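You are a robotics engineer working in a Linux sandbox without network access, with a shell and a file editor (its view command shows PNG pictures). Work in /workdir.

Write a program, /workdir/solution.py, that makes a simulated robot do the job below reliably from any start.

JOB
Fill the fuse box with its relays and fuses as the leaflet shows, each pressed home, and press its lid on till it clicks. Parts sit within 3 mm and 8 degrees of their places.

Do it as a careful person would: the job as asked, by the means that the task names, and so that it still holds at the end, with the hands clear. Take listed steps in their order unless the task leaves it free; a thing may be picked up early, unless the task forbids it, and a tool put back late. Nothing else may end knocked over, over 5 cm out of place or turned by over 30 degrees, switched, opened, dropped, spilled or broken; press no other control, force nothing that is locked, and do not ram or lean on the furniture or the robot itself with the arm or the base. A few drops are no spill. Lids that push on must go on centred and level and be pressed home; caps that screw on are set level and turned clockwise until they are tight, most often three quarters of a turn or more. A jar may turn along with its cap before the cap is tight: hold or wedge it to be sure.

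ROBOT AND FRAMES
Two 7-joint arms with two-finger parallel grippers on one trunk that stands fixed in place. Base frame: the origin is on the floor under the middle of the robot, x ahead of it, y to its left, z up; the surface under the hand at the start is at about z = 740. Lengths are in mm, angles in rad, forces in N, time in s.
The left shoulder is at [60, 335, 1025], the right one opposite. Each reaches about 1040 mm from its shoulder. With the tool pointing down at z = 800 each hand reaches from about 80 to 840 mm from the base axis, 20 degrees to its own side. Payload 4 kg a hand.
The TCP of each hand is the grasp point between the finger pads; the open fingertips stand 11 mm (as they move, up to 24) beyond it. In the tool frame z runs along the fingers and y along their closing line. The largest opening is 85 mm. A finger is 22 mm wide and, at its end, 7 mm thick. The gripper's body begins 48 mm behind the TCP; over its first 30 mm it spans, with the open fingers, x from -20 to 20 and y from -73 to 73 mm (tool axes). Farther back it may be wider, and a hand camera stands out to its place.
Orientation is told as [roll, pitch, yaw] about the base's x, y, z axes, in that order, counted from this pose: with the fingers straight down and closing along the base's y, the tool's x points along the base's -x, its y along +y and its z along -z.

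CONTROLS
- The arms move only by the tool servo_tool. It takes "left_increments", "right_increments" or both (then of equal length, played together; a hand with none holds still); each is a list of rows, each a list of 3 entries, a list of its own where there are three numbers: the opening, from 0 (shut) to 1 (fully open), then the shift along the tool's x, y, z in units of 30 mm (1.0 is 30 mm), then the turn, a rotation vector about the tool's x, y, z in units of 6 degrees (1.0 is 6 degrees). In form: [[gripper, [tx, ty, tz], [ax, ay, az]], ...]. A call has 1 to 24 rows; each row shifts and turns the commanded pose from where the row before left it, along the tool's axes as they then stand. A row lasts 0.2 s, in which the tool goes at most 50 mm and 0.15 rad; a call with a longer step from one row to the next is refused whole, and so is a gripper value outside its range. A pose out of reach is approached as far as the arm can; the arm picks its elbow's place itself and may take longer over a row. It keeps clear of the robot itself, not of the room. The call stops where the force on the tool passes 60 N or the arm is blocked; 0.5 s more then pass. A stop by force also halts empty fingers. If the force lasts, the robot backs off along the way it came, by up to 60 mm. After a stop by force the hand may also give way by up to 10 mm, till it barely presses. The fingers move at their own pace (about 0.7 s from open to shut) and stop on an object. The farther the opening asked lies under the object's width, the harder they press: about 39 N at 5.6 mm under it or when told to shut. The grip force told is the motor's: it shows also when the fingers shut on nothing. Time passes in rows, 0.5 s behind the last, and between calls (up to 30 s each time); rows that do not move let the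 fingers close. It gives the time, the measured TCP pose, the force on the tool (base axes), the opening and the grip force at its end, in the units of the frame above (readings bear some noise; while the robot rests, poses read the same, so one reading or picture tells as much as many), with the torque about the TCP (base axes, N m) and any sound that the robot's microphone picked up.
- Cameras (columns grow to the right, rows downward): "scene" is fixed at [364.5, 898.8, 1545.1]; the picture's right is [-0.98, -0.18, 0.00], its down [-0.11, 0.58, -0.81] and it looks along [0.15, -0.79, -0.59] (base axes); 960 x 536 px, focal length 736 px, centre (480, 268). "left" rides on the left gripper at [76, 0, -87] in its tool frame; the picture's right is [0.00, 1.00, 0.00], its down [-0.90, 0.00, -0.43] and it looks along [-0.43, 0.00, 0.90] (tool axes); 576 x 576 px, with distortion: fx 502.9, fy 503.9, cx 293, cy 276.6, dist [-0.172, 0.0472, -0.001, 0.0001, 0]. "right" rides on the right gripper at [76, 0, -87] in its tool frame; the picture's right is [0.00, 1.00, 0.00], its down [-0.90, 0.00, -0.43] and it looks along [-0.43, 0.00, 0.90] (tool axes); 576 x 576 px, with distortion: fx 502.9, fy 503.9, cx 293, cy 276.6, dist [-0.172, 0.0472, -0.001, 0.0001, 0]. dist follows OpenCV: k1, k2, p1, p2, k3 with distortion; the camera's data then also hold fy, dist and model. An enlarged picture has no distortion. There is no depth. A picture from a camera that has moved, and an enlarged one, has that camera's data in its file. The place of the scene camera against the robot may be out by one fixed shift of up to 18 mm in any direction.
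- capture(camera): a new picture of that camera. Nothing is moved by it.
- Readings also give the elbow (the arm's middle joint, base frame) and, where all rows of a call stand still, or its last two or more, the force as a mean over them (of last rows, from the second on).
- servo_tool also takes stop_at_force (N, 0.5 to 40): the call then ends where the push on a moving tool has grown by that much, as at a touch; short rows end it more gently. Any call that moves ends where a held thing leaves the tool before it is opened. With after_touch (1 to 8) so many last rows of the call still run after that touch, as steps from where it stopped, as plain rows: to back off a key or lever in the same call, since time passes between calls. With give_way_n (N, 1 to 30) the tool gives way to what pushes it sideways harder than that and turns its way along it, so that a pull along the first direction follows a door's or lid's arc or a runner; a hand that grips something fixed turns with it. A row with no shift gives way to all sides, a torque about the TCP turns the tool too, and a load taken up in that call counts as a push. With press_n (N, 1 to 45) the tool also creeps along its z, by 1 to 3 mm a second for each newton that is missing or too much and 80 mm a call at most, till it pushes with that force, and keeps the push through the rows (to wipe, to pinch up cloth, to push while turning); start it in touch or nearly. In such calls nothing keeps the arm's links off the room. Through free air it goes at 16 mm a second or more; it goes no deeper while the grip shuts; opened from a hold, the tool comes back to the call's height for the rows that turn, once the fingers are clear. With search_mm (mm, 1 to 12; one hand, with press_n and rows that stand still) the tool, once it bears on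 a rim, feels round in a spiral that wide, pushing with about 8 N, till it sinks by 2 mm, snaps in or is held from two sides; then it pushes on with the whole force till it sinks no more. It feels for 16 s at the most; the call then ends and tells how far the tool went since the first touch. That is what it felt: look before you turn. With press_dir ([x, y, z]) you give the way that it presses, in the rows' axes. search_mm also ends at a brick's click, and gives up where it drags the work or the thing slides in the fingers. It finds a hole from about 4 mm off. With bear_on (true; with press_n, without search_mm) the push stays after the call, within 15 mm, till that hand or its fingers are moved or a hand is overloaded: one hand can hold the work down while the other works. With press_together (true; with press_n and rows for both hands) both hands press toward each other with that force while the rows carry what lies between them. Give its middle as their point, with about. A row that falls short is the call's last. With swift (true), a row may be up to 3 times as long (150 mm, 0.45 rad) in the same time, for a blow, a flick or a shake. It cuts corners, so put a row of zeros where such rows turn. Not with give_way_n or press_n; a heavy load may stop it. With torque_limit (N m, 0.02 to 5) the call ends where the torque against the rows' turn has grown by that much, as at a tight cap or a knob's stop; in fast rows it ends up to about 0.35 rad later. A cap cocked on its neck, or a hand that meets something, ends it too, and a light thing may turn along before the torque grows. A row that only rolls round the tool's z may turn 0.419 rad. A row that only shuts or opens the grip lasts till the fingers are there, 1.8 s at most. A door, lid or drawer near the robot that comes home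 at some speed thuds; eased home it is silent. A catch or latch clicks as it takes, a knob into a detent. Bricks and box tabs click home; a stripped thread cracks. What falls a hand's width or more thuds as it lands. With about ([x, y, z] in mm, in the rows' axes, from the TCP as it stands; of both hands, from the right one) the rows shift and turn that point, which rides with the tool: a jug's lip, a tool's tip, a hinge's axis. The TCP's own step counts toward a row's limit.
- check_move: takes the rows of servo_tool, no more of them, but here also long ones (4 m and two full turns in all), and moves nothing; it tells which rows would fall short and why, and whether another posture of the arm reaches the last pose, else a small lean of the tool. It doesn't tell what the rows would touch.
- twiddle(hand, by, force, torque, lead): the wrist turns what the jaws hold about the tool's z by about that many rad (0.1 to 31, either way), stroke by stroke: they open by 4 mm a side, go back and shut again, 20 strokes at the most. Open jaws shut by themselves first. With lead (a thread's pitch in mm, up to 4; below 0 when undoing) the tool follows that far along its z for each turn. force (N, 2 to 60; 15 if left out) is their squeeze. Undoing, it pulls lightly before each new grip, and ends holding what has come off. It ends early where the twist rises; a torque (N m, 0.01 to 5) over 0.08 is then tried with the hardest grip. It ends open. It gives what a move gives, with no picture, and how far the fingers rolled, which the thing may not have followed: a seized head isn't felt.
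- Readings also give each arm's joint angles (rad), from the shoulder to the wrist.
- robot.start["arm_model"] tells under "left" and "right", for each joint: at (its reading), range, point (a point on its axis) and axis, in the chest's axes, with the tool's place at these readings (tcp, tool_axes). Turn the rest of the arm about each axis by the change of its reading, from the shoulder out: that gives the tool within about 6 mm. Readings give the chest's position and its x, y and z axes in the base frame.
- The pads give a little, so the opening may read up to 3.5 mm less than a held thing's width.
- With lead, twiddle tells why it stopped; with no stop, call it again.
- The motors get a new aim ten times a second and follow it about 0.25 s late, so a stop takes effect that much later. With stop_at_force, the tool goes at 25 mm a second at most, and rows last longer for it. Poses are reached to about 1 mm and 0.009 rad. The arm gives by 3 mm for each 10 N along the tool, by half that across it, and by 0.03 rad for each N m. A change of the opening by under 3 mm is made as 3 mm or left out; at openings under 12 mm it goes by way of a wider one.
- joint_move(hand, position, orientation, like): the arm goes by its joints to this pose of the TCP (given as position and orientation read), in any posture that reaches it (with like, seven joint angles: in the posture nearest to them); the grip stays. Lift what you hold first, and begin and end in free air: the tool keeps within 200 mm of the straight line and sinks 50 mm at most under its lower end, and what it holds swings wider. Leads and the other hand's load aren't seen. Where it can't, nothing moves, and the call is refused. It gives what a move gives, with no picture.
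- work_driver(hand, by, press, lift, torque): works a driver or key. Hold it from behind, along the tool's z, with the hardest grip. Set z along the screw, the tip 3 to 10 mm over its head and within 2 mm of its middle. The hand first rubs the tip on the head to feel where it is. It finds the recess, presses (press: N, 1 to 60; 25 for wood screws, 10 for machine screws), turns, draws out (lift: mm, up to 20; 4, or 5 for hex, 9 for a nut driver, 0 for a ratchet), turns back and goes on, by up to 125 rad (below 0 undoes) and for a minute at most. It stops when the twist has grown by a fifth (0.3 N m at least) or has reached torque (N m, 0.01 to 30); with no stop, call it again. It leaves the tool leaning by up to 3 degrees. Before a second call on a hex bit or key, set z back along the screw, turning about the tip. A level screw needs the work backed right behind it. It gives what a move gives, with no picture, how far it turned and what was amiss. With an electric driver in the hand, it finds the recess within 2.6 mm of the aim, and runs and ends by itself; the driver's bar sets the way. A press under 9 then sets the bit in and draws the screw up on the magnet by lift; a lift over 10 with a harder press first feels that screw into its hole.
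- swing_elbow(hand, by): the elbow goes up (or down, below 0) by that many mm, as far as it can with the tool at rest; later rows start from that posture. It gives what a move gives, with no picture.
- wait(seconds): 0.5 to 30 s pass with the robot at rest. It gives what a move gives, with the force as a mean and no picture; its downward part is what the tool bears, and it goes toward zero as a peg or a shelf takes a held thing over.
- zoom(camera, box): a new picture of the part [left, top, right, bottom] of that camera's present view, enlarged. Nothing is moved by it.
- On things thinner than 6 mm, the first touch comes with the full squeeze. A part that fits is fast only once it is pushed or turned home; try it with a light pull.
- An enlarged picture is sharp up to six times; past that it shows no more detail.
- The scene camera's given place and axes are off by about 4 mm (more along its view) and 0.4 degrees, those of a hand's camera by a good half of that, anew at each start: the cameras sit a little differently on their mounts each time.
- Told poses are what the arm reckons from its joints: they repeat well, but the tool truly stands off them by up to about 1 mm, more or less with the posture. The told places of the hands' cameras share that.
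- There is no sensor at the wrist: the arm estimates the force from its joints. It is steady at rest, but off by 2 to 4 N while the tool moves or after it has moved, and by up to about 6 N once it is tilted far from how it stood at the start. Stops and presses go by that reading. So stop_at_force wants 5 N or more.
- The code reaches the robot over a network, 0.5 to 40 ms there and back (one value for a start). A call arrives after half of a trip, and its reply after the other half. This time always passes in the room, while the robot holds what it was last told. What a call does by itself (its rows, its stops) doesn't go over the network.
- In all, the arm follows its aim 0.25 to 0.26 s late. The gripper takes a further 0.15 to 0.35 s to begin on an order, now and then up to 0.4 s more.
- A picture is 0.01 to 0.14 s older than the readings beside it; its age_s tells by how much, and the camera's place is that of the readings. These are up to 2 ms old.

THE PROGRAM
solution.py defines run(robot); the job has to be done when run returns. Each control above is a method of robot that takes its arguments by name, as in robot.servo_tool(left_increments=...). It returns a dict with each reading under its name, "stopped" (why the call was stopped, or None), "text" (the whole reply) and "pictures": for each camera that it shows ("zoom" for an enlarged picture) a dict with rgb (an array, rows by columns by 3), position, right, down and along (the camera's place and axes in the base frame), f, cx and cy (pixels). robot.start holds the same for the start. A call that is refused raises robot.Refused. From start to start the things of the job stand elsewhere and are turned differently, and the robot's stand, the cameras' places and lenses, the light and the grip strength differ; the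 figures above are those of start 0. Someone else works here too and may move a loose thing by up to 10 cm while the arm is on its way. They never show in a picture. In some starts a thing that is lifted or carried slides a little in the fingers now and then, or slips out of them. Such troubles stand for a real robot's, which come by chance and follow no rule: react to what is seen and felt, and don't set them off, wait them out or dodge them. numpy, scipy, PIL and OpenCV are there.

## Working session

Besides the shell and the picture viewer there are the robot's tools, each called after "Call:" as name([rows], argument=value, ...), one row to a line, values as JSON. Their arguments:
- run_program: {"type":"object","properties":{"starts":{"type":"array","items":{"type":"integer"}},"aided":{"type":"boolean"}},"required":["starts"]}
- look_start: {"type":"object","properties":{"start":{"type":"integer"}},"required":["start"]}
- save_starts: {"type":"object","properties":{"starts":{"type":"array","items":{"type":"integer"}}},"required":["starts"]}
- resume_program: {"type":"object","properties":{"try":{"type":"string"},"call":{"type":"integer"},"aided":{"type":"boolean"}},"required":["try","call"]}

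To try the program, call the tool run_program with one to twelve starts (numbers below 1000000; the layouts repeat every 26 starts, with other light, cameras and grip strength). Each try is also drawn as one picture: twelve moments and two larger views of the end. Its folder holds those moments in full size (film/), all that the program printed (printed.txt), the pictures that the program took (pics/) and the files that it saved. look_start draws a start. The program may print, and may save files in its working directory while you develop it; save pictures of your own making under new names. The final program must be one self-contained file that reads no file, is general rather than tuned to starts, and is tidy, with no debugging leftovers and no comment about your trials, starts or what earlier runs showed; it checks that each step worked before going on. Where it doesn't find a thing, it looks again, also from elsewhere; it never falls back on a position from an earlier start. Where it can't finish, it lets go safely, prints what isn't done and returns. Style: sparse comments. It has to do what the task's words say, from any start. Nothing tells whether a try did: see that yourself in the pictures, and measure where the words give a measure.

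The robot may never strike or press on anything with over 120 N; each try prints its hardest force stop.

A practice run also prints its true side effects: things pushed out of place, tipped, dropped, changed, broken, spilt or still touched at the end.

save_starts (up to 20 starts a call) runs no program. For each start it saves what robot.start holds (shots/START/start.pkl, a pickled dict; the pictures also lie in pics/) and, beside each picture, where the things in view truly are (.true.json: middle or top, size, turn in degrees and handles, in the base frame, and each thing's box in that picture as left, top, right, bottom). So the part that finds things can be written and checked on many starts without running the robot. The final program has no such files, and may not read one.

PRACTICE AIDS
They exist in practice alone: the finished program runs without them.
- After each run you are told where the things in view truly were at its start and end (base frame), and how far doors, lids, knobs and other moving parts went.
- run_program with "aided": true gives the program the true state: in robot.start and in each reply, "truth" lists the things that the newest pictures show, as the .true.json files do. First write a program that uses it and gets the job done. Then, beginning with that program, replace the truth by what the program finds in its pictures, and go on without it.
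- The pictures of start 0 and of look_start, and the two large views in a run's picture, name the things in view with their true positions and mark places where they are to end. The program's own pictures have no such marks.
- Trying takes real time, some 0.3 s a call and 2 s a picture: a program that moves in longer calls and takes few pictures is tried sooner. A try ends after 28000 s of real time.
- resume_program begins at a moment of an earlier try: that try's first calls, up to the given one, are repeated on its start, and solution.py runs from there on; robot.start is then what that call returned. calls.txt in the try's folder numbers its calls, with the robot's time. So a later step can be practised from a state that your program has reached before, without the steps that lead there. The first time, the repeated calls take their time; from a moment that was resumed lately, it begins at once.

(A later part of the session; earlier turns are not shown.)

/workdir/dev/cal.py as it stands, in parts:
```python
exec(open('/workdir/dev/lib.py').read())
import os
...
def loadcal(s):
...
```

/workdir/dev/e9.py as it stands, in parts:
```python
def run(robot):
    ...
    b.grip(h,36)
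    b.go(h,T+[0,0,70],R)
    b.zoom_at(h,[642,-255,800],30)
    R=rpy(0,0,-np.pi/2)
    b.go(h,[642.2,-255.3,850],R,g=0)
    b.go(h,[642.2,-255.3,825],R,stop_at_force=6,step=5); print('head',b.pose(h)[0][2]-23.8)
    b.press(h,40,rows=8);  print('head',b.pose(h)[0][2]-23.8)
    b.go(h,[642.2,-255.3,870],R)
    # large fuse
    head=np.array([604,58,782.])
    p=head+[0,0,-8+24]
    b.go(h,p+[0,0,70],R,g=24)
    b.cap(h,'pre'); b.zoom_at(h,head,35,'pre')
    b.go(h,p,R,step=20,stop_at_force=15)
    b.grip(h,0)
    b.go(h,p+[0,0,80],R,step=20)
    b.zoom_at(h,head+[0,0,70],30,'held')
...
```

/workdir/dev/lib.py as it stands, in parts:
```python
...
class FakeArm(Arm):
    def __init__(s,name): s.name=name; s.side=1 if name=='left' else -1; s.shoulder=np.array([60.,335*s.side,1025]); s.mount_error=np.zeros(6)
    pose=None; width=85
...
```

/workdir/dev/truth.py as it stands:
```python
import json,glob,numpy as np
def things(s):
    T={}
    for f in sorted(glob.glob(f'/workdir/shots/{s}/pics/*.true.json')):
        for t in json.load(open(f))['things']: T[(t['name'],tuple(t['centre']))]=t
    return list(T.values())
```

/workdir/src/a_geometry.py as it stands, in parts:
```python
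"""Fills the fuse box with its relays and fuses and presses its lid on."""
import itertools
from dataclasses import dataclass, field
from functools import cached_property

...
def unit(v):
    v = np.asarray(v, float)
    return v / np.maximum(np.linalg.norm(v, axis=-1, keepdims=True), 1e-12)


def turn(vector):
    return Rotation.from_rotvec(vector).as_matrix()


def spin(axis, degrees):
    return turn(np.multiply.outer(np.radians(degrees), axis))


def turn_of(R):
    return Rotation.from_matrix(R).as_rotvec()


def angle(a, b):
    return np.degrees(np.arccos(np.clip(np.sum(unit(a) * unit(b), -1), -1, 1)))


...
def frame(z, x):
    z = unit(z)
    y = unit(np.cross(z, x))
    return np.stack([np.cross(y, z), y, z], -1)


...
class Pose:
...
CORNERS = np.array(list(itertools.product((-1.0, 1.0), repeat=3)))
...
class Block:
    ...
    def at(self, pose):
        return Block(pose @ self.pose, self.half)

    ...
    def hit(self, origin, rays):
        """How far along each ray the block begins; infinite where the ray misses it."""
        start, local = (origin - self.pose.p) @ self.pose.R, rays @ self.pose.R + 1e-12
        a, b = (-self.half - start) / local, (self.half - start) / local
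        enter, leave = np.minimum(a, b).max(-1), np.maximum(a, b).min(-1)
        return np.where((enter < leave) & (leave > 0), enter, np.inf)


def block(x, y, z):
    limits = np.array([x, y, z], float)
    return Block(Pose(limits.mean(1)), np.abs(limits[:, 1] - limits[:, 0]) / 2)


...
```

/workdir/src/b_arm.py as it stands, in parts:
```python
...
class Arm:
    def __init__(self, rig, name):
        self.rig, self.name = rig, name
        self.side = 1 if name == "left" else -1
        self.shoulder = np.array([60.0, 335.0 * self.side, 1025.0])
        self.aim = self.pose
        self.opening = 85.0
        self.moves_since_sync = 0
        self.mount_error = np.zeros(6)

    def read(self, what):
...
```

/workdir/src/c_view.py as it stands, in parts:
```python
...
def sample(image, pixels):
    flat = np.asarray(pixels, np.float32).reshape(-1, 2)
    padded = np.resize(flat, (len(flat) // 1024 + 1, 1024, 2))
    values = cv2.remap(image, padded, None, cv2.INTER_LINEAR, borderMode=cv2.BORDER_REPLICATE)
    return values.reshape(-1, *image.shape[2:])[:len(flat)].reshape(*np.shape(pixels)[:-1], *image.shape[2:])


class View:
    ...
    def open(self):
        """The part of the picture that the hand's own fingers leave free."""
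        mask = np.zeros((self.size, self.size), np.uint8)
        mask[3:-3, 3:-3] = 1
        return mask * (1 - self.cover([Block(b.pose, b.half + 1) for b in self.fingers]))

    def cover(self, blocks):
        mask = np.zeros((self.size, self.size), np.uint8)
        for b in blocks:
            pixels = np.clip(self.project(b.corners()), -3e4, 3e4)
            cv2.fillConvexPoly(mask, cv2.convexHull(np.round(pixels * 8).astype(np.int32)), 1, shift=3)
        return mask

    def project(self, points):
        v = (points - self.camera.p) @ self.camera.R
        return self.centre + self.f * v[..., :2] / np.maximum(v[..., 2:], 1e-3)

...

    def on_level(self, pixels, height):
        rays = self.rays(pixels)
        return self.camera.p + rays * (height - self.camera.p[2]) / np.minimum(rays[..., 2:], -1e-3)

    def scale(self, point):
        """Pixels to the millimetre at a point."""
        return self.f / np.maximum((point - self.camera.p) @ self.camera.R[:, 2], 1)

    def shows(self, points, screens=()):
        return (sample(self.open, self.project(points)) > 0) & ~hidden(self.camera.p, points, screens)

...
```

View /workdir/view/a.png

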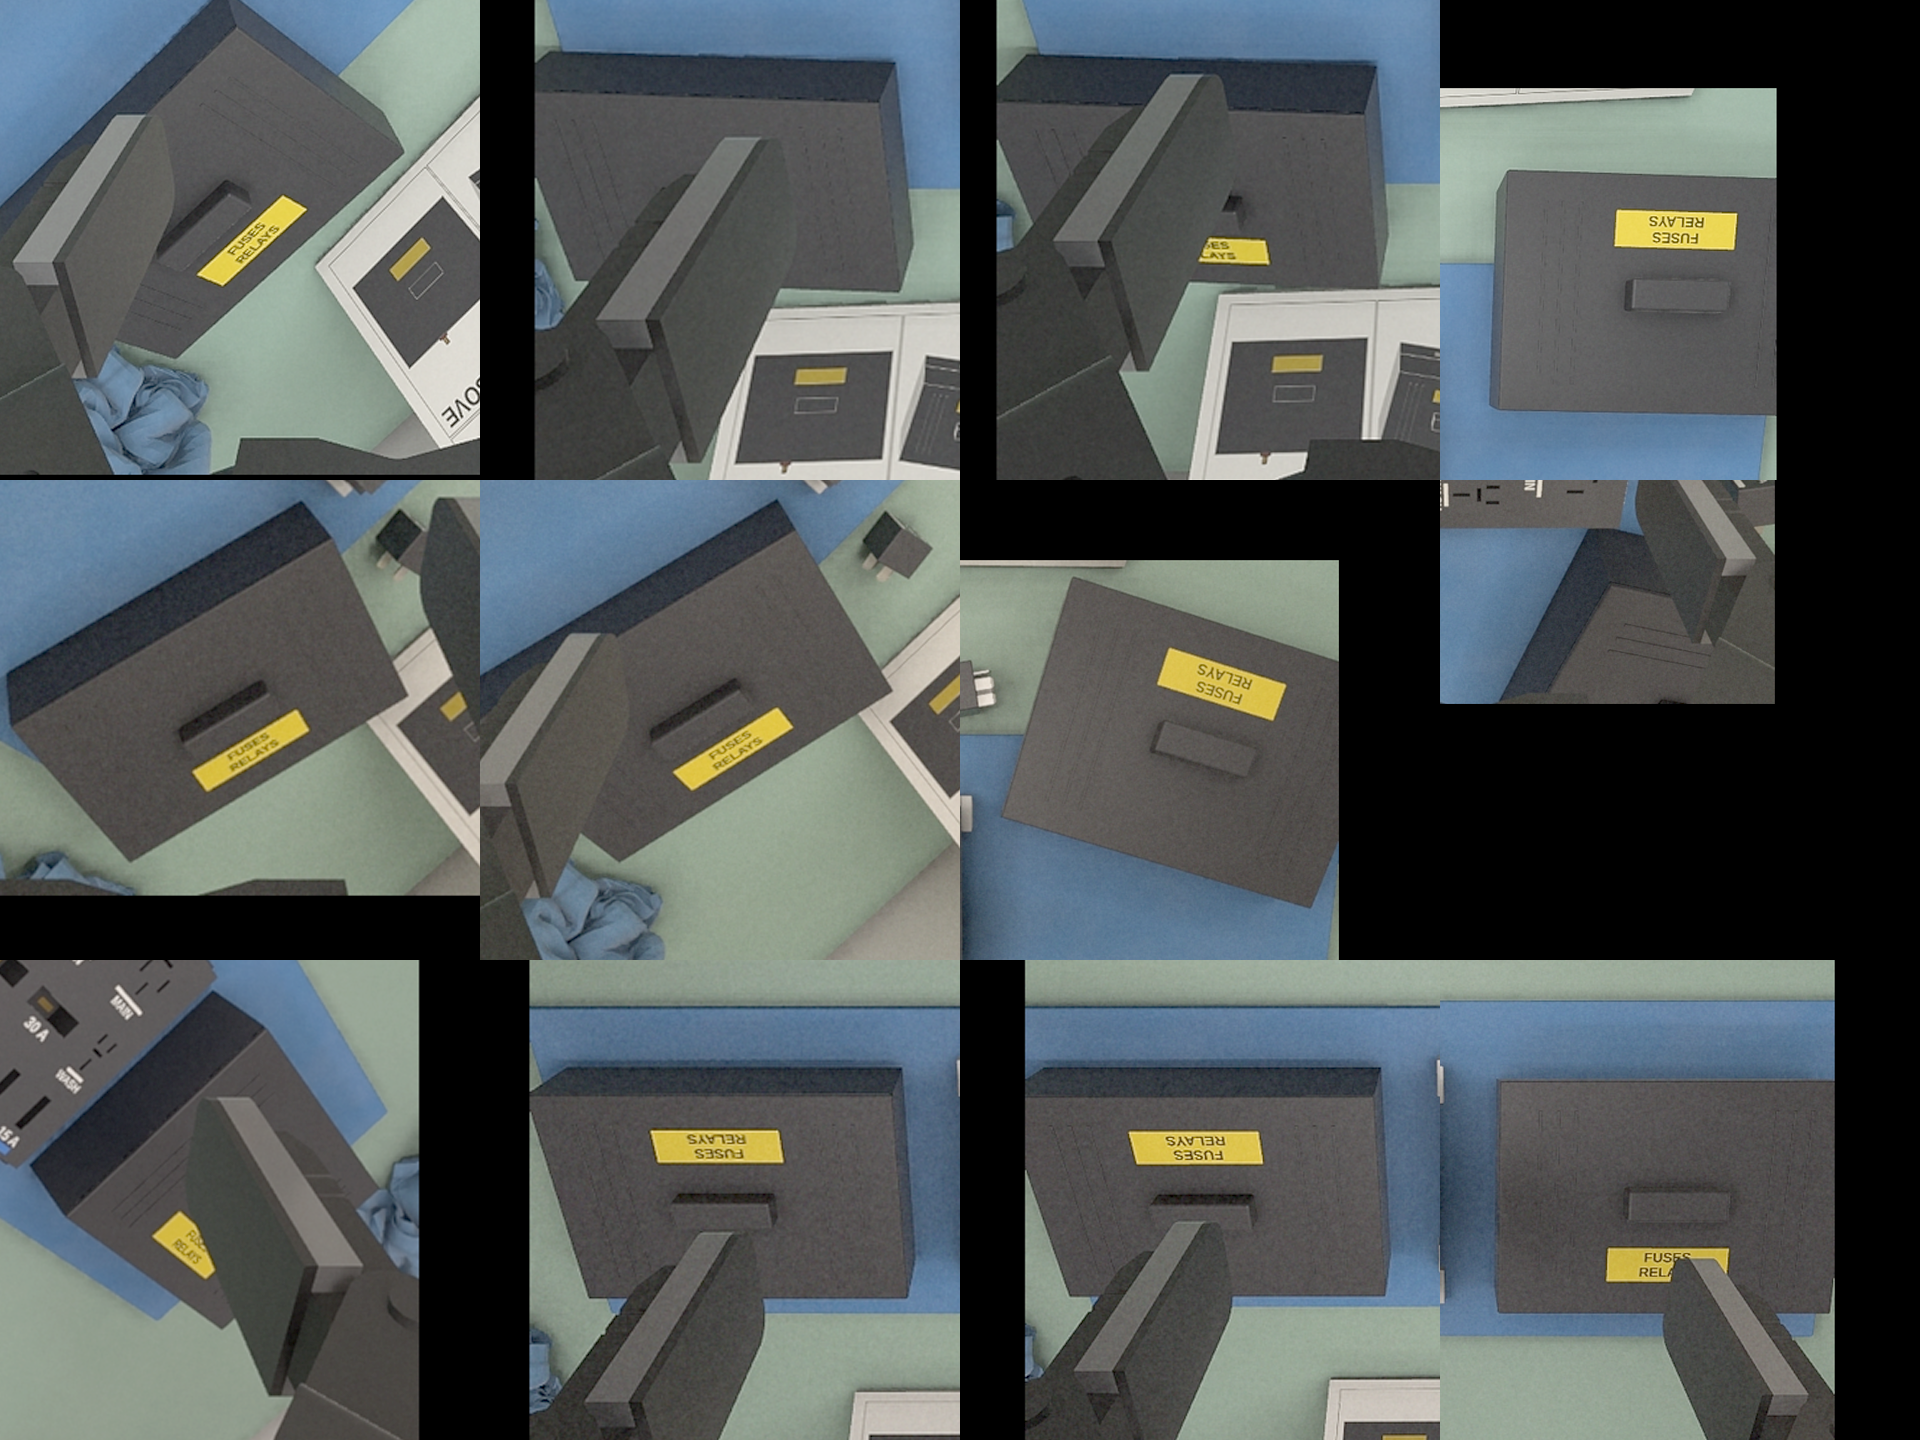

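```bash
cd /workdir && cat > src/e_parts.py <<'E'


# ---------------------------------------------------------------- the parts

@dataclass(eq=False)
class Kind:
    """A part's frame lies in the middle of its body and is turned like the kit's once it is seated."""
    name: str
    half: np.ndarray
    pin_length: float = 0.0
    pins: tuple = ()
    sunk: float = 0.0
    striped: bool = False

    @cached_property
    def blocks(self):
        ends = np.array([np.array([x, y, 0]) + side * way * width / 2 for x, y, way, width in self.pins for side in (-1, 1)])
        body = Block(Pose([0, 0, 0]), self.half)
        if not self.pins:
            return [body]
        low, high = ends.min(0) - 0.4, ends.max(0) + 0.4
        return [body, block((low[0], high[0]), (low[1], high[1]), (-self.half[2] - self.pin_length, -self.half[2]))]

    @cached_property
    def likenesses(self):
        """The turns that leave the body looking much the same."""
        turns = Rotation.create_group("O").as_matrix().round()
        return turns[np.abs(np.abs(turns) @ self.half - self.half).max(1) < 1.6]

    @property
    def radius(self):
        return np.linalg.norm(self.half)


CUBE = Kind("cube relay", np.array([14, 14, 12.5]), 11, ((8, 0, Y, 6.3), (0, 8.4, X, 6.3), (0, -8.4, X, 6.3), (-8, 0, X, 6.3)),
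            striped=True)
SLIM = Kind("slim relay", np.array([11.5, 7.5, 12.5]), 11,
            ((7.15, 4.15, X, 4.8), (7.15, -4.15, X, 4.8), (1.2, 0, Y, 6.3), (-6.5, 0, X, 6.3)), striped=True)
LARGE = Kind("large fuse", np.array([4.5, 14.5, 10.8]), 12.7, ((0, 8.1, Y, 8), (0, -8.1, Y, 8)), sunk=4.6)
SMALL = Kind("small fuse", np.array([9.55, 2.55, 6.15]), 6.5, ((4.7, 0, X, 5.2), (-4.7, 0, X, 5.2)), sunk=2.9)
LID = Kind("lid", np.array([68.5, 98.5, 20.5]))
LID_HANDLE = block((-8, 8), (-25, 25), (20.5, 34.5))
LID_LABEL = (-37, 0, 20, 70)

# The leaflet's steps: kind, colour and place on the fuse box.
STEPS = [[(CUBE, colour, 43.2, y) for colour, y in zip(("black", "dark green", "black", "grey"), (66, 22, -22, -66))],
         [(SLIM, "blue", 0.2, 76), (SLIM, "brown", 0.2, -76)],
         [(LARGE, "orange", 0.2, 40), (LARGE, "red", 0.2, 0), (LARGE, "green", 0.2, -40)],
         [(SMALL, colour, -38.8, y) for colour, y in
          zip(("red", "blue", "yellow", "white", "red", "purple", "blue"), range(75, -76, -25))]]


@dataclass(eq=False)
class Part:
    kind: Kind
    colour: str
    pose: Pose = None
    match: float = 0.0
    seated: bool = False

    def blocks(self, pose=None):
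        return [b.at(pose or self.pose) for b in self.kind.blocks]

    def __str__(self):
        return f"{self.colour} {self.kind.name}"


# ---------------------------------------------------------------- colours

# Colour (the table's green is 1), the usual spread of its shading, the share in deep shade and the share in glare.
PAINTS = {"black": ((0.34, 0.34, 0.35), 0.25, 0.4, 0.05), "grey": ((0.95, 0.97, 1.0), 0.13, 0.5, 0.05),
          "dark green": ((0.31, 0.71, 0.47), 0.15, 0.5, 0.2), "green": ((0.31, 1.04, 0.5), 0.15, 0.4, 0.3),
          "blue": ((0.35, 0.67, 1.22), 0.15, 0.4, 0.3), "brown": ((0.77, 0.52, 0.37), 0.15, 0.4, 0.2),
          "orange": ((1.45, 0.8, 0.22), 0.15, 0.4, 0.3), "red": ((1.3, 0.33, 0.3), 0.15, 0.4, 0.3),
          "yellow": ((1.44, 1.23, 0.24), 0.15, 0.4, 0.3), "purple": ((0.9, 0.5, 1.15), 0.15, 0.4, 0.3),
          "white": ((1.46, 1.44, 1.37), 0.13, 0.3, 0.1), "metal": ((1.4, 1.39, 1.36), 0.3, 0.5, 0.1),
          "table": ((0.83, 1.0, 0.895), 0.13, 0.2, 0.0), "board": ((0.36, 0.58, 0.86), 0.18, 0.3, 0.03),
          "holder": ((1.36, 1.36, 1.36), 0.11, 0.03, 0.0), "plain": ((1.1, 1.1, 1.11), 0.3, 0.6, 0.0)}
PAINT_NAMES = list(PAINTS) + ["any"]
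GRID = (140, 140, 36)


def colour_cells(rgb):
    r, g, b = np.moveaxis(rgb, -1, 0)
    index = [(r - g + 1.2) / 0.02, ((r + g) / 2 - b + 1.2) / 0.02, (r + g + b) / 0.18]
    return np.ravel_multi_index([i.astype(np.int32) for i in index], GRID, mode="clip")


@cache
def palette():
    """For each paint, how likely each colour cell is."""
    rng, count, rows = np.random.default_rng(0), 200_000, []
    for colour, spread, shaded, glaring in PAINTS.values():
        shade = np.where(rng.random(count) < shaded, rng.uniform(0.3, 1, count), np.abs(rng.normal(1, spread, count)))
        glare = rng.exponential(0.025, count) * glaring + (rng.random(count) < glaring) * rng.exponential(0.7, count) ** 2
        lit = (np.outer(shade, colour) * rng.normal(1, 0.017, (count, 3))) ** 2.2 + glare[:, None]
        seen = np.minimum(lit ** (1 / 2.2), rng.uniform(1.4, 2.1, (count, 1))) + rng.normal(0, 0.012, (count, 3))
        counts = np.bincount(colour_cells(seen), minlength=np.prod(GRID)).reshape(GRID).astype(np.float32)
        rows.append((0.95 * ndimage.gaussian_filter(counts, 0.7) + 0.05 * ndimage.gaussian_filter(counts, 2.5)).ravel() / count)
    return np.array(rows + [np.mean(rows, 0)])


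class Reading:
    """A picture set against the known scenery: what each pixel should show, and how likely its colour is there."""

    def __init__(self, view, scenery):
        self.view = view
        names = np.full((view.size, view.size), PAINT_NAMES.index("any"))
        self.depth = np.full(names.shape, 5000, np.float32)
        for shape, paint in scenery:
            window, rays = view.window(shape)
            depth = shape.hit(view.camera.p, rays)
            nearer = depth < self.depth[window]
            names[window][nearer], self.depth[window][nearer] = PAINT_NAMES.index(paint), depth[nearer]
        self.names = names
        rgb = cv2.GaussianBlur(view.rgb.astype(np.float32), (0, 0), 0.7) / view.arm.cast
        plain = {paint: rgb[::4, ::4][((names == PAINT_NAMES.index(paint)) & (view.open > 0))[::4, ::4]].sum(-1)
                 / sum(PAINTS[paint][0]) for paint in ("table", "board", "holder")}
        levels = np.concatenate(list(plain.values()))
        self.rgb = rgb / (np.percentile(levels, 60) if len(levels) > 1500 else 1.1 * np.mean(rgb))
        self.cells = colour_cells(self.rgb)
        slack = int(np.clip(1.1 * view.f / np.median(self.depth), 1, 12))
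        self.usual = np.max([palette()[np.roll(names, shift, (0, 1)), self.cells]
                             for shift in ((0, 0), (slack, slack), (slack, -slack), (-slack, slack), (-slack, -slack))], 0)

    def favour(self, paint, against=None, window=np.s_[:, :]):
        """From -1 to 1: how much better the paint explains each pixel than the scenery does."""
        cells = self.cells[window]
        usual = self.usual[window] if against is None else palette()[PAINT_NAMES.index(against), cells]
        odds = (palette()[PAINT_NAMES.index(paint), cells] + 2e-7) / (usual + 0.3 * palette()[-1, cells] + 2e-7)
        return np.tanh(np.log(odds) / 2.5) * self.view.open[window]


# ---------------------------------------------------------------- finding a part's pose

@cache
def body_samples(kind):
    """Points on the three faces and nine edges that show from the side of +x, +y and +z."""
    nodes, shares = np.polynomial.legendre.leggauss(4)
    faces, edges = [], []
    for i, j, k in ((0, 1, 2), (1, 2, 0), (2, 0, 1)):
        u, v, w = np.eye(3)[[i, j, k]]
        faces += [[*kind.half * (u + a * v + b * w), i, p * q * kind.half[j] * kind.half[k]]
                  for (a, p), (b, q) in itertools.product(zip(nodes, shares), repeat=2)]
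        edges += [[*(kind.half - 0.2) * (t * u + a * v + b * w), i, kind.half[i] / 3 * (0.6 if a == b else 1)]
                  for a, b in ((1, 1), (1, -1), (-1, 1)) for t in np.linspace(-0.8, 0.8, 6)]
    return np.array(faces, np.float32), np.array(edges, np.float32)


@cache
def pin_samples(kind):
    faces, edges, length = [], [], kind.pin_length
    for x, y, way, width in kind.pins:
        root, axis = np.array([x, y, -kind.half[2]]), int(way[1])
        for t in (0.2, 0.5, 0.75):
            faces += [[*root + way * s * width - Z * t * length, 1 - axis, width * length / 6] for s in (-0.25, 0.25)]
            edges += [[*root + way * s * width - Z * t * length, 2, length / 4] for s in (-0.5, 0.5)]
        edges.append([*root - Z * length, axis, width / 2])
    return np.array(faces, np.float32), np.array(edges, np.float32)


def edge_field(rgb, blur):
    """Thin edges, each given as twice the angle that it runs at."""
    tones = cv2.GaussianBlur(np.sqrt(rgb + 0.1), (0, 0), 0.9) * 300
    dx, dy = (cv2.Sobel(tones, cv2.CV_32F, *order) for order in ((1, 0), (0, 1)))
    strength = np.sqrt(np.sum(dx ** 2 + dy ** 2, -1))
    grain = np.median(strength) + 4
    thin = cv2.Canny(dx.astype(np.int16), dy.astype(np.int16), grain, 1.5 * grain, L2gradient=True) > 0
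    field = np.dstack([np.sum(dy ** 2 - dx ** 2, -1), -2 * np.sum(dx * dy, -1)])
    field *= (thin / (strength ** 2 + (4 * grain) ** 2))[..., None]
    return cv2.GaussianBlur(field, (0, 0), blur) * 2.5 * blur


class Evidence:
    """Patches of several pictures about one place, to judge poses of a part by."""

    def __init__(self, readings, part, place, sharpness, others=()):
        self.kind = kind = part.kind
        reach = kind.radius * 1.25 + kind.pin_length + 6
        size = int(2 * reach * sharpness)
        layers, self.matrices, self.eyes = [], [], []
        for reading in readings:
            view = reading.view
            zoom = sharpness / view.scale(place)
            warp = np.c_[zoom * np.eye(2), size / 2 - zoom * view.project(place)]
            window = view.window(Block(Pose(place, view.camera.R), np.array([reach + 2, reach + 2, 0])))[0]
            if view.open[window].size == 0 or not view.shows(place + CORNERS * kind.half.min()).any():
                continue
            local = warp + np.c_[np.zeros((2, 2)), zoom * np.array([window[1].start, window[0].start])]

            def cut(image, how=cv2.INTER_LINEAR, border=cv2.BORDER_CONSTANT):
                image = cv2.GaussianBlur(image, (0, 0), 0.4 / zoom) if zoom < 0.7 and how != cv2.INTER_NEAREST else image
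                return cv2.warpAffine(image, local, (size, size), flags=how, borderMode=border)

            depth, taken = reading.depth.copy(), np.zeros(reading.depth.shape, bool)
            for shape in others:
                area, rays = view.window(shape)
                hit = shape.hit(view.camera.p, rays)
                taken[area] |= np.isfinite(hit)
                depth[area] = np.minimum(depth[area], hit)
            maps = [reading.favour(part.colour, None, window), reading.favour("metal", None, window),
                    reading.favour("metal", part.colour, window)]
            maps = cut(np.dstack([np.where(taken[window], np.minimum(m, 0), m) for m in maps]))
            free = cut(view.open[window].astype(np.float32), cv2.INTER_NEAREST)
            edges = edge_field(cut(reading.rgb[window], cv2.INTER_CUBIC, cv2.BORDER_REPLICATE).clip(0), 1.7) * free[..., None]
            maps = cv2.GaussianBlur(maps, (0, 0), 1.5)
            layer = np.dstack([maps, cut(depth[window], cv2.INTER_NEAREST) * free, edges])
            layers.append(np.pad(layer[1:-1, 1:-1], ((1, 1), (1, 1), (0, 0))))
            lens = np.r_[warp, [[0, 0, 1]]] @ np.array([[view.f, 0, view.centre[0]], [0, view.f, view.centre[1]], [0, 0, 1]])
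            self.matrices.append(lens @ view.camera.R.T)
            self.eyes.append(view.camera.p)
        self.size, self.sharpness, self.count = size, sharpness, len(layers)
        if layers:
            atlas = np.vstack(layers).astype(np.float32)
            self.fills, self.lines = np.ascontiguousarray(atlas[..., :4]), np.ascontiguousarray(atlas[..., [4, 5, 3]])
            self.matrices, self.eyes = np.array(self.matrices), np.array(self.eyes)

    def look_up(self, atlas, axes, origin, eye, points):
        x, y, z = np.moveaxis((axes.reshape(-1, 3) @ points.T).reshape(*origin.shape, -1) + origin[..., None], 2, 0)
        rows = np.clip(y / z, 0, self.size - 1) + np.arange(self.count, dtype=np.float32)[:, None] * self.size
        values = cv2.remap(atlas, (x / z).reshape(len(x), -1), rows.reshape(len(x), -1), cv2.INTER_LINEAR).reshape(*x.shape, -1)
        far = np.linalg.norm(eye, axis=-1, keepdims=True)
        return values, values[..., -1] > far - (eye / far) @ points.T - 1.5

    def tally(self, p, R, pins):
        """Per pose: the evidence for it and the evidence that a perfect match would give."""
        half = self.kind.half.astype(np.float32)
        eye = np.einsum("nvi,nij->nvj", self.eyes - p[:, None], R).astype(np.float32)
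        axes = (self.matrices @ R[:, None]).astype(np.float32)
        origin = np.einsum("vij,nvj->nvi", self.matrices, p[:, None] - self.eyes).astype(np.float32)
        du, dv = np.moveaxis((axes[:, :, :2] - (origin[..., :2] / origin[..., 2:])[..., None] * axes[:, :, 2:]), 2, 0)
        square = du ** 2 + dv ** 2 + 1e-6
        cos, sin, stretch = (du ** 2 - dv ** 2) / square, 2 * du * dv / square, np.sqrt(square) / origin[..., 2:] / self.sharpness
        facing = np.abs(eye) / np.linalg.norm(eye, axis=-1, keepdims=True)
        per_length = 0.4 * np.sqrt(np.prod(half) ** (2 / 3) * 4)
        got, most = 0, 0
        sets = [(body_samples(self.kind), axes * np.sign(eye)[:, :, None], np.abs(eye))]
        for k, ((faces, edges), mirrored, sight_from) in enumerate(sets + ([(pin_samples(self.kind), axes, eye)] if pins else [])):
            values, clear = self.look_up(self.fills, mirrored, origin, sight_from, faces[:, :3])
            area, fill = facing[..., faces[:, 3].astype(int)] * faces[:, 4], values[..., k]
            if k:
                before, behind = self.body_along(eye, faces[:, :3])
                area, fill = area * ~before, np.where(behind, values[..., 2], fill)
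            got += np.sum(area * np.where(clear, fill, np.maximum(fill, 0)), (1, 2))
            most += np.sum(area * np.where(clear, 1, np.maximum(fill, 0)), (1, 2))
            values, clear = self.look_up(self.lines, mirrored, origin, sight_from, edges[:, :3])
            axis = edges[:, 3].astype(int)
            length = per_length * stretch[..., axis] * edges[:, 4] * clear
            if k:
                length *= 0.5 * ~self.body_along(eye, edges[:, :3])[0]
            got += np.sum(length * (values[..., 0] * cos[..., axis] + values[..., 1] * sin[..., axis] - 0.15), (1, 2))
            most += np.sum(length * 0.6, (1, 2))
        return got, most

    def body_along(self, eye, points):
        """Whether the body lies before and whether it lies behind each point, as seen from the eye."""
        inverse = 1 / (eye[:, :, None] + 1e-6)
        a, b = (-self.kind.half - points) * inverse, (self.kind.half - points) * inverse
        enter, leave = np.minimum(a, b).max(-1), np.maximum(a, b).min(-1)
        return (enter < leave) & (enter > 0), (enter < leave) & (enter <= 0)


def evolve(score, p, R, schedule, rng):
    """Moves each of the best poses toward the best of its random neighbours, round after round."""
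    shares = unit(np.log(8.5 / np.arange(1, 9))) ** 2
    for keep, shift, twist in schedule:
        if keep < len(p):
            best = np.argsort(-score(p, R))[:keep]
            p, R = p[best], R[best]
        steps = rng.normal(size=(len(p), 16, 6)) * np.repeat([shift, twist], 3)
        steps = np.concatenate([steps, -steps, 0 * steps[:, :1]], 1)
        marks = score((p[:, None] + steps[..., :3]).reshape(-1, 3),
                      turn(steps[..., 3:].reshape(-1, 3)) @ np.repeat(R, 33, 0)).reshape(len(p), -1)
        step = shares @ np.take_along_axis(steps, np.argsort(-marks, 1)[:, :8, None], 1)
        p, R = p + step[:, :3], turn(step[:, 3:]) @ R
    order = np.argsort(-score(p, R))
    return p[order], R[order]
E
python - <<'E'
p='/workdir/src/a_geometry.py'; s=open(p).read()
s=s.replace("from functools import cached_property","from functools import cache, cached_property")
s=s.replace('''        start, local = (origin - self.pose.p) @ self.pose.R, rays @ self.pose.R + 1e-12
        a, b = (-self.half - start) / local, (self.half - start) / local
        enter, leave = np.minimum(a, b).max(-1), np.maximum(a, b).min(-1)
''','''        start, enter, leave = (origin - self.pose.p) @ self.pose.R, -np.inf, np.inf
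        for k in range(3):
            slope = rays @ self.pose.R[:, k] + 1e-12
            a, b = (-self.half[k] - start[k]) / slope, (self.half[k] - start[k]) / slope
            enter, leave = np.maximum(enter, np.minimum(a, b)), np.minimum(leave, np.maximum(a, b))
''')
open(p,'w').write(s)
p='/workdir/src/b_arm.py'; s=open(p).read()
s=s.replace("        self.moves_since_sync = 0\n","").replace("        self.mount_error = np.zeros(6)\n","        self.mount_error, self.cast = np.zeros(6), np.ones(3, np.float32)\n")
open(p,'w').write(s)
p='/workdir/src/c_view.py'; s=open(p).read()
s=s.replace('''    def on_level(self''','''    def window(self, shape):
        """The rectangle of the picture that a block may cover, and the rays through it."""
        corners = shape.corners()
        pixels = self.project(corners)
        if ((corners - self.camera.p) @ self.camera.R[:, 2]).min() < 1:
            pixels = np.array([[0, 0], [self.size, self.size]])
        (left, top), (right, bottom) = (np.clip(ends, 0, self.size).astype(int) for ends in (pixels.min(0), pixels.max(0) + 2))
        return np.s_[top:bottom, left:right], self.rays(np.mgrid[left:right, top:bottom].T)

    def on_level(self''')
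open(p,'w').write(s)
p='/workdir/dev/lib.py'; s=open(p).read()
s=s.replace("s.mount_error=np.zeros(6)","s.mount_error=np.zeros(6); s.cast=np.ones(3,np.float32)")
open(p,'w').write(s)
E
cat > src/f_scene.py <<'E'


# ---------------------------------------------------------------- the scene

LEAFLET = block((0, 30), (-210, 210), (0, 297)).at(Pose([0, 0, 0], spin(Y, 30)))


def slab(x, y, dx, dy, level):
    return block((x - dx / 2, x + dx / 2), (y - dy / 2, y + dy / 2), (level - 0.5, level))


class Relief:
    """The height of the scene on a grid in the kit's frame."""
    STEP, LOW, HIGH = 0.5, np.array([-420, -620]), np.array([400, 620])

    def __init__(self, kit):
        self.kit = kit
        self.height = np.full(((self.HIGH - self.LOW) / self.STEP).astype(int), TABLE_LEVEL, np.float32)

    def add(self, shape, carve=None):
        shape = shape.at(self.kit.inverse())
        corners = shape.corners()[:, :2]
        (i0, j0), (i1, j1) = (np.clip((ends - self.LOW) / self.STEP + 0.5, 0, self.height.shape).astype(int)
                              for ends in (corners.min(0), corners.max(0)))
        if carve is not None:
            self.height[i0:i1, j0:j1] = carve
            return
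        xy = self.LOW + (np.moveaxis(np.mgrid[i0:i1, j0:j1], 0, -1) + 0.5) * self.STEP
        sky = np.array([0, 0, 1e6])
        rays = unit(np.dstack([xy, np.zeros(xy.shape[:2])]) - sky)
        self.height[i0:i1, j0:j1] = np.maximum(self.height[i0:i1, j0:j1], sky[2] + rays[..., 2] * shape.hit(sky, rays))

    def grown(self, margin):
        other = copy.copy(self)
        disc = cv2.getStructuringElement(cv2.MORPH_ELLIPSE, (2 * round(abs(margin) / self.STEP) + 1,) * 2)
        other.height = (cv2.dilate if margin > 0 else cv2.erode)(self.height, disc)
        return other

    def clearance(self, points):
        local = (points - self.kit.p) @ self.kit.R
        i, j = np.moveaxis(((local[..., :2] - self.LOW) / self.STEP).astype(int), -1, 0)
        return local[..., 2] - self.height.ravel()[np.ravel_multi_index((i, j), self.height.shape, mode="clip")]


class Scene:
    def __init__(self, kit):
        self.kit, self.box = kit, kit
        self.leaflet, self.lid = None, Part(LID, "black")
        self.parts = [Part(kind, colour) for step in STEPS for kind, colour, *_ in step]
        self.rng = np.random.default_rng(0)
        self.ground = Relief(kit)
        for shape in [BOARD, HOLDER] + FUSE_BOX + FITTINGS:
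            self.ground.add(shape.at(kit))
        for pockets, floor in ((POCKETS, BOARD_LEVEL), (SMALL_POCKETS, HOLDER_LEVEL - 9.5)):
            for pocket in pockets:
                self.ground.add(slab(*pocket, 0).at(kit), floor)
        self.core, self.reach = self.ground.grown(-1.5), self.ground.grown(4)

    def scenery(self, without=None):
        fixed = [(block((-330, 330), (-560, 500), (TABLE_LEVEL - 1, TABLE_LEVEL)), "table"), (BOARD, "board"),
                 (BOARD_LABEL, "plain"), (HOLDER, "plain"),
                 (slab(*HOLDER.pose.p[:2], *2 * HOLDER.half[:2], HOLDER_LEVEL + 0.05), "holder")]
        fixed += [(slab(*pocket, HOLDER_LEVEL + 0.1), "plain") for pocket in POCKETS + SMALL_POCKETS]
        fixed += [(shape, "plain") for shape in FITTINGS] + [(shape, "black") for shape in FUSE_BOX]
        shapes = [(shape.at(self.kit), paint) for shape, paint in fixed]
        if self.leaflet:
            shapes.append((LEAFLET.at(self.leaflet), "any"))
        if self.lid.pose and without is not self.lid:
            shapes += [(shape, "black") for shape in self.lid.blocks() + [LID_HANDLE.at(self.lid.pose)]]
            shapes.append((slab(*LID_LABEL, LID.half[2] + 0.1).at(self.lid.pose), "yellow"))
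        return shapes

    def read(self, views, without=None):
        return [Reading(view, self.scenery(without)) for view in views]

    def others(self, part):
        return [Block(b.pose, b.half + 0.4) for other in self.parts if other.pose and other is not part for b in other.blocks()]

    def balance(self, readings):
        """Sets each camera's colour cast by the table."""
        for arm in {reading.view.arm for reading in readings}:
            table = np.vstack([r.rgb[(r.names == PAINT_NAMES.index("table")) & (r.view.open > 0)][::50]
                               for r in readings if r.view.arm is arm]) + 0.01
            arm.cast = arm.cast * (np.median(table / table[:, 1:2], 0) / PAINTS["table"][0]).astype(np.float32)

    def find_leaflet(self, readings):
        x, y = np.arange(100, 340, 2), np.arange(-440, 440, 2)
        points = self.kit(np.stack(np.meshgrid(x, y, TABLE_LEVEL + 1, indexing="ij"), -1)[:, :, 0])
        paper = self.votes(readings, points, lambda r: r.favour("holder"))
        foot = np.zeros((21, 231), np.float32)
        foot[:10], foot[10:, :10], foot[10:, -10:], foot[10:15, 10:-10] = -1, -1, -1, 2
        found = []
        for degrees in range(-20, 21):
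            warp = cv2.getRotationMatrix2D((len(y) / 2, len(x) / 2), -degrees, 1)
            turned = cv2.warpAffine(paper.clip(0), warp, paper.shape[::-1])
            _, likeness, _, (j, i) = cv2.minMaxLoc(cv2.matchTemplate(turned, foot, cv2.TM_CCORR))
            j, i = cv2.invertAffineTransform(warp) @ [j + 115, i + 9.5, 1]
            found.append((likeness, self.kit @ Pose([x[0] + 2 * i, y[0] + 2 * j, TABLE_LEVEL], spin(Z, degrees))))
        likeness, self.leaflet = max(found, key=lambda f: f[0])
        return likeness

    @staticmethod
    def votes(readings, points, image, sights=None):
        total, count = 0, 1
        for reading, (pixels, seen) in zip(readings, sights or Scene.sights(readings, points)):
            total, count = total + seen * sample(image(reading).astype(np.float32), pixels), count + seen
        return (total / count).astype(np.float32)

    @staticmethod
    def sights(readings, points):
        result = []
        for reading in readings:
            pixels = reading.view.project(points).astype(np.float32)
            result.append((pixels, (sample(reading.view.open, pixels) > 0)
                           & (sample(reading.depth, pixels) > np.linalg.norm(points - reading.view.camera.p, axis=-1) - 4)))
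        return result

    def likely_places(self, readings, sorts, x, y):
        """For each kind and colour: the spots where most pictures show a patch of that size and colour."""
        points = self.kit(np.stack(np.meshgrid(x, y, [2.5, 7, 13], indexing="ij"), -1))
        points[..., 2] += (points[..., 2] - self.kit.p[2] - self.ground.grown(2).clearance(points))
        sights = self.sights(readings, points)
        free = {reading: 1 - reading.view.cover(self.others(None)) for reading in readings}
        for kind, colour in sorts:
            def patches(reading):
                favour, blur = reading.favour(colour), 0.2 * kind.radius * reading.view.scale(points.mean((0, 1, 2)))
                favour = np.minimum(favour, free[reading])
                return cv2.GaussianBlur(favour, (0, 0), np.clip(blur, 1, 25))

            votes = self.votes(readings, points, patches, sights)
            flat = votes.max(-1)
            peaks = np.argwhere((flat == ndimage.maximum_filter(flat, 2 * int(kind.radius / (x[1] - x[0])) + 1)) & (flat > -0.2))
            peaks = sorted(map(tuple, peaks), key=lambda ij: -flat[ij])
            yield kind, colour, [(points[ij][votes[ij].argmax()], flat[ij]) for ij in peaks]

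    def unrest(self, kind, p, R):
        """How far, in mm, these poses sink into the ground or float over it."""
        hull = np.vstack([np.array(list(itertools.product((-1, 0, 1), repeat=3))) * kind.half, kind.blocks[-1].corners()])
        points = p[:, None] + hull @ R.transpose(0, 2, 1)
        return (np.clip(-self.core.clearance(points[:, :27]).min(1) - 1, 0, 4)
                + 0.3 * np.clip(-self.core.clearance(points[:, 27:]).min(1) - 1, 0, 4)
                + 0.5 * np.clip(self.reach.clearance(points).min(1) - 1.5, 0, 4))

    def judge(self, evidence, pins, penalty):
        usual = 40 * np.prod(evidence.kind.half) ** (2 / 3) * evidence.count

        def score(p, R):
            return evidence.tally(p, R, pins)[0] / usual - penalty(p, R)
        return score

    def fit(self, readings, part, place):
        """The part's pose near a place, however it lies, and how well the pictures bear it out."""
        kind, rng = part.kind, self.rng
        evidence = Evidence(readings, part, place, 24 / kind.radius ** 0.9, self.others(part))
        if evidence.count < 2:
            return None, 0, 0
        penalty = lambda p, R: 0.04 * self.unrest(kind, p, R)
        flat = spin(Z, rng.uniform(0, 360, 500)) @ Rotation.create_group("O").as_matrix()[rng.integers(24, size=500)]
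        R = np.vstack([flat, Rotation.random(700, rng).as_matrix()])
        p = place + rng.normal(0, 0.1 * kind.radius, (len(R), 3))
        size = kind.radius / 12
        p, R = evolve(self.judge(evidence, False, penalty), p, R,
                      [(keep, size * s, 0.13 * s) for keep, s in ((40, 1.5), (30, 1.3), (20, 1), (14, 0.8), (8, 0.6), (5, 0.5), (3, 0.4))], rng)
        R = np.vstack([r @ kind.likenesses for r in R[:2]])
        p = np.repeat(p[:2], len(kind.likenesses), 0)
        p, R = evolve(self.judge(evidence, bool(kind.pins), penalty), p, R,
                      [(keep, size * s, 0.1 * s) for keep, s in ((16, 0.6), (12, 0.5), (6, 0.4), (4, 0.3), (2, 0.2), (1, 0.15))], rng)
        got, most = evidence.tally(p[:1], R[:1], bool(kind.pins))
        return Pose(p[0], R[0]), got[0] / (most[0] + 1e-6), got[0] / evidence.count
E
sed -i 's/^import itertools/import copy\nimport itertools/' src/a_geometry.py
cat > /tmp/a.py <<'E'
exec(open('/workdir/dev/cal.py').read())
import time
s=4
vs,arms,kit=loadcal(s); S=[v for v in vs if v.tag in('first','survey')]
t=time.time(); palette(); print('pal',time.time()-t)
sc=Scene(kit); print('scene',time.time()-t)
sc.balance(sc.read(S[::3])); print([a.cast for a in arms.values()])
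Rd=sc.read(S); print('read',time.time()-t)
print(sc.find_leaflet(Rd), (kit.inverse()@sc.leaflet).p, np.degrees(turn_of(sc.leaflet.R)),time.time()-t)
for kind,col,pl in sc.likely_places(Rd,[(LID,'black')],np.arange(-250,260,6),np.arange(-480,480,6)):
    print(kind.name,[(p.round(),round(float(v),2)) for p,v in pl[:4]])
    pose,m,g=sc.fit(Rd,sc.lid,pl[0][0]); print(pose.p,pose.R,m,g,time.time()-t)
    sc.lid.pose=pose
Rd=sc.read(S)
sorts=list(dict.fromkeys((p.kind,p.colour) for p in sc.parts))
for kind,col,pl in sc.likely_places(Rd,sorts,np.arange(-260,220,3),np.arange(-400,480,3)):
    print(kind.name,col,round(time.time()-t,1),[(th['centre'],th['tilt']) for th in things(s) if col.split()[-1] in th['name'] and kind.name.split()[0] in th['name']])
    for p,v in pl[:3]:
        pose,m,g=sc.fit(Rd,Part(kind,col),p)
        if pose: print('    ',p.round(),round(float(v),2),pose([0,0,-kind.pin_length/2]),angle(pose.R[:,2],Z).round(),round(m,2),round(g))
E
python /tmp/a.py
```

```text
pal 1.016770839691162
scene 1.1397643089294434
[array([0.97, 1.  , 1.  ], dtype=float32), array([0.97, 1.  , 1.03], dtype=float32)]
read 2.973538637161255
932.8173828125 [207.52  85.24 -44.  ] [-0.   -0.    5.03] 3.101120948791504
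lid [(array([ 619., -412.,  761.]), 0.69), (array([853., -58., 753.]), 0.09), (array([541.,  26., 758.]), 0.0), (array([541., 110., 758.]), 0.0)]
[ 642.55 -451.37  771.92] [[ 0.96 -0.29  0.  ]
 [ 0.29  0.96  0.03]
 [-0.01 -0.02  1.  ]] 0.7825044 17050.414 3.8181657791137695
cube relay black 5.7 [([737.0, -45.0, 754.0], 90), ([744.0, -128.0, 758.0], 180)]
     [744. -50. 753.] 0.77 [737.43 -45.25 753.81] 89.0 0.65 1457
     [ 741. -128.  753.] 0.77 [ 743.99 -128.33  757.91] 179.0 0.61 1218
     [666. 172. 747.] 0.36 [667.33 187.49 755.08] 70.0 0.29 528
cube relay dark green 7.2 [([708.0, 46.0, 762.0], 90)]
     [711.  55. 761.] 0.71 [707.63  45.51 761.68] 89.0 0.62 1415
     [ 495. -551.  743.] 0.0 [ 490.49 -562.62  758.91] 64.0 -0.52 -326
     [ 495. -548.  743.] 0.0 [ 497.64 -544.06  735.98] 160.0 -0.31 -80
cube relay grey 8.0 [([667.0, 188.0, 756.0], 70)]
     [675. 178. 747.] 0.62 [667.54 187.56 755.31] 70.0 0.61 1115
     [750. -47. 753.] 0.34 [737.28 -45.12 754.09] 89.0 0.41 920
     [ 750. -128.  753.] 0.23 [ 744.15 -128.33  757.91] 179.0 0.32 712
slim relay blue 9.5 [([704.0, -22.0, 756.0], 90)]
     [705. -29. 761.] 0.72 [704.33 -22.45 755.42] 91.0 0.5 590
     [519. 178. 743.] 0.44 [518.55 182.56 748.68] 77.0 -0.25 -275
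     [453. 130. 743.] 0.38 [451.25 130.01 748.38] 83.0 -0.24 -363
slim relay brown 10.8 [([645.0, -63.0, 756.0], 90)]
     [651. -62. 755.] 0.83 [644.81 -62.86 755.59] 90.0 0.57 812
     [ 495. -551.  743.] 0.0 [ 493.59 -559.74  753.86] 64.0 -0.53 -254
     [ 495. -548.  743.] 0.0 [ 481.87 -551.87  752.99] 64.0 -0.55 -238
large fuse orange 11.8 [([502.0, 145.0, 752.0], 90)]
     [501. 148. 755.] 0.75 [502.37 144.45 752.04] 89.0 0.71 995
     [651. -59. 761.] 0.13 [653.41 -67.59 759.75] 94.0 0.05 52
     [ 495. -551.  743.] 0.0 [ 489.2  -559.47  750.96] 80.0 -0.48 -159
large fuse red 12.9 [([500.0, -13.0, 752.0], 90)]
     [498. -20. 755.] 0.79 [500.1  -13.79 752.67] 89.0 0.7 984
     [450.  31. 743.] 0.65 [456.47  36.54 747.4 ] 77.0 -0.18 -264
     [ 540. -116.  787.] 0.11 [ 537.8  -120.44  791.63] 13.0 -0.33 -284
large fuse green 14.1 [([446.0, -122.0, 744.0], 90)]
     [ 447. -116.  743.] 0.7 [ 446.62 -122.04  744.69] 90.0 0.83 1215
     [ 495. -551.  743.] 0.0 [ 486.93 -545.97  751.19] 93.0 -0.37 -138
     [ 495. -548.  743.] 0.0 [ 497.29 -552.09  748.35] 63.0 -0.31 -152
small fuse red 14.7 [([603.0, 57.0, 757.0], 3), ([451.0, 31.0, 743.0], 90)]
     [501. -17. 755.] 0.83 [495.23 -14.11 754.48] 100.0 0.41 221
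     [447.  31. 743.] 0.8 [451.25  30.4  742.36] 89.0 0.73 409
     [ 540. -212.  787.] 0.43 [ 537.93 -213.92  793.33] 175.0 0.0 1
small fuse blue 15.8 [([454.0, 127.0, 743.0], 90), ([517.0, 183.0, 743.0], 90)]
     [705. -32. 761.] 0.78 [706.09 -29.95 757.17] 33.0 0.28 142
     [519. 178. 743.] 0.66 [517.18 183.13 742.52] 92.0 0.64 252
     [453. 130. 743.] 0.54 [453.6  126.74 742.4 ] 90.0 0.59 311
small fuse yellow 16.9 [([511.0, -56.0, 751.0], 90)]
     [513. -53. 751.] 0.82 [511.42 -55.9  751.35] 89.0 0.65 344
     [ 540. -164.  787.] 0.39 [ 537.93 -166.6   793.05] 178.0 0.03 10
     [ 495. -551.  743.] 0.0 [ 491.66 -550.94  746.25] 91.0 -0.33 -45
small fuse white 17.9 [([497.0, 88.0, 751.0], 90)]
     [498.  91. 751.] 0.64 [497.02  87.5  750.86] 87.0 0.46 245
     [783.  94. 753.] 0.59 [789.09  95.92 750.12] 130.0 0.41 205
     [798.  91. 753.] 0.59 [790.23  87.96 749.06] 56.0 0.37 201
small fuse purple 18.8 [([486.0, 19.0, 749.0], 180)]
     [486.  19. 747.] 0.54 [486.36  19.06 749.2 ] 178.0 0.3 119
     [ 540. -239.  787.] 0.35 [ 537.71 -238.56  793.07] 177.0 -0.06 -23
     [ 495. -551.  743.] 0.0 [ 488.1  -550.64  746.2 ] 91.0 -0.41 -49
```

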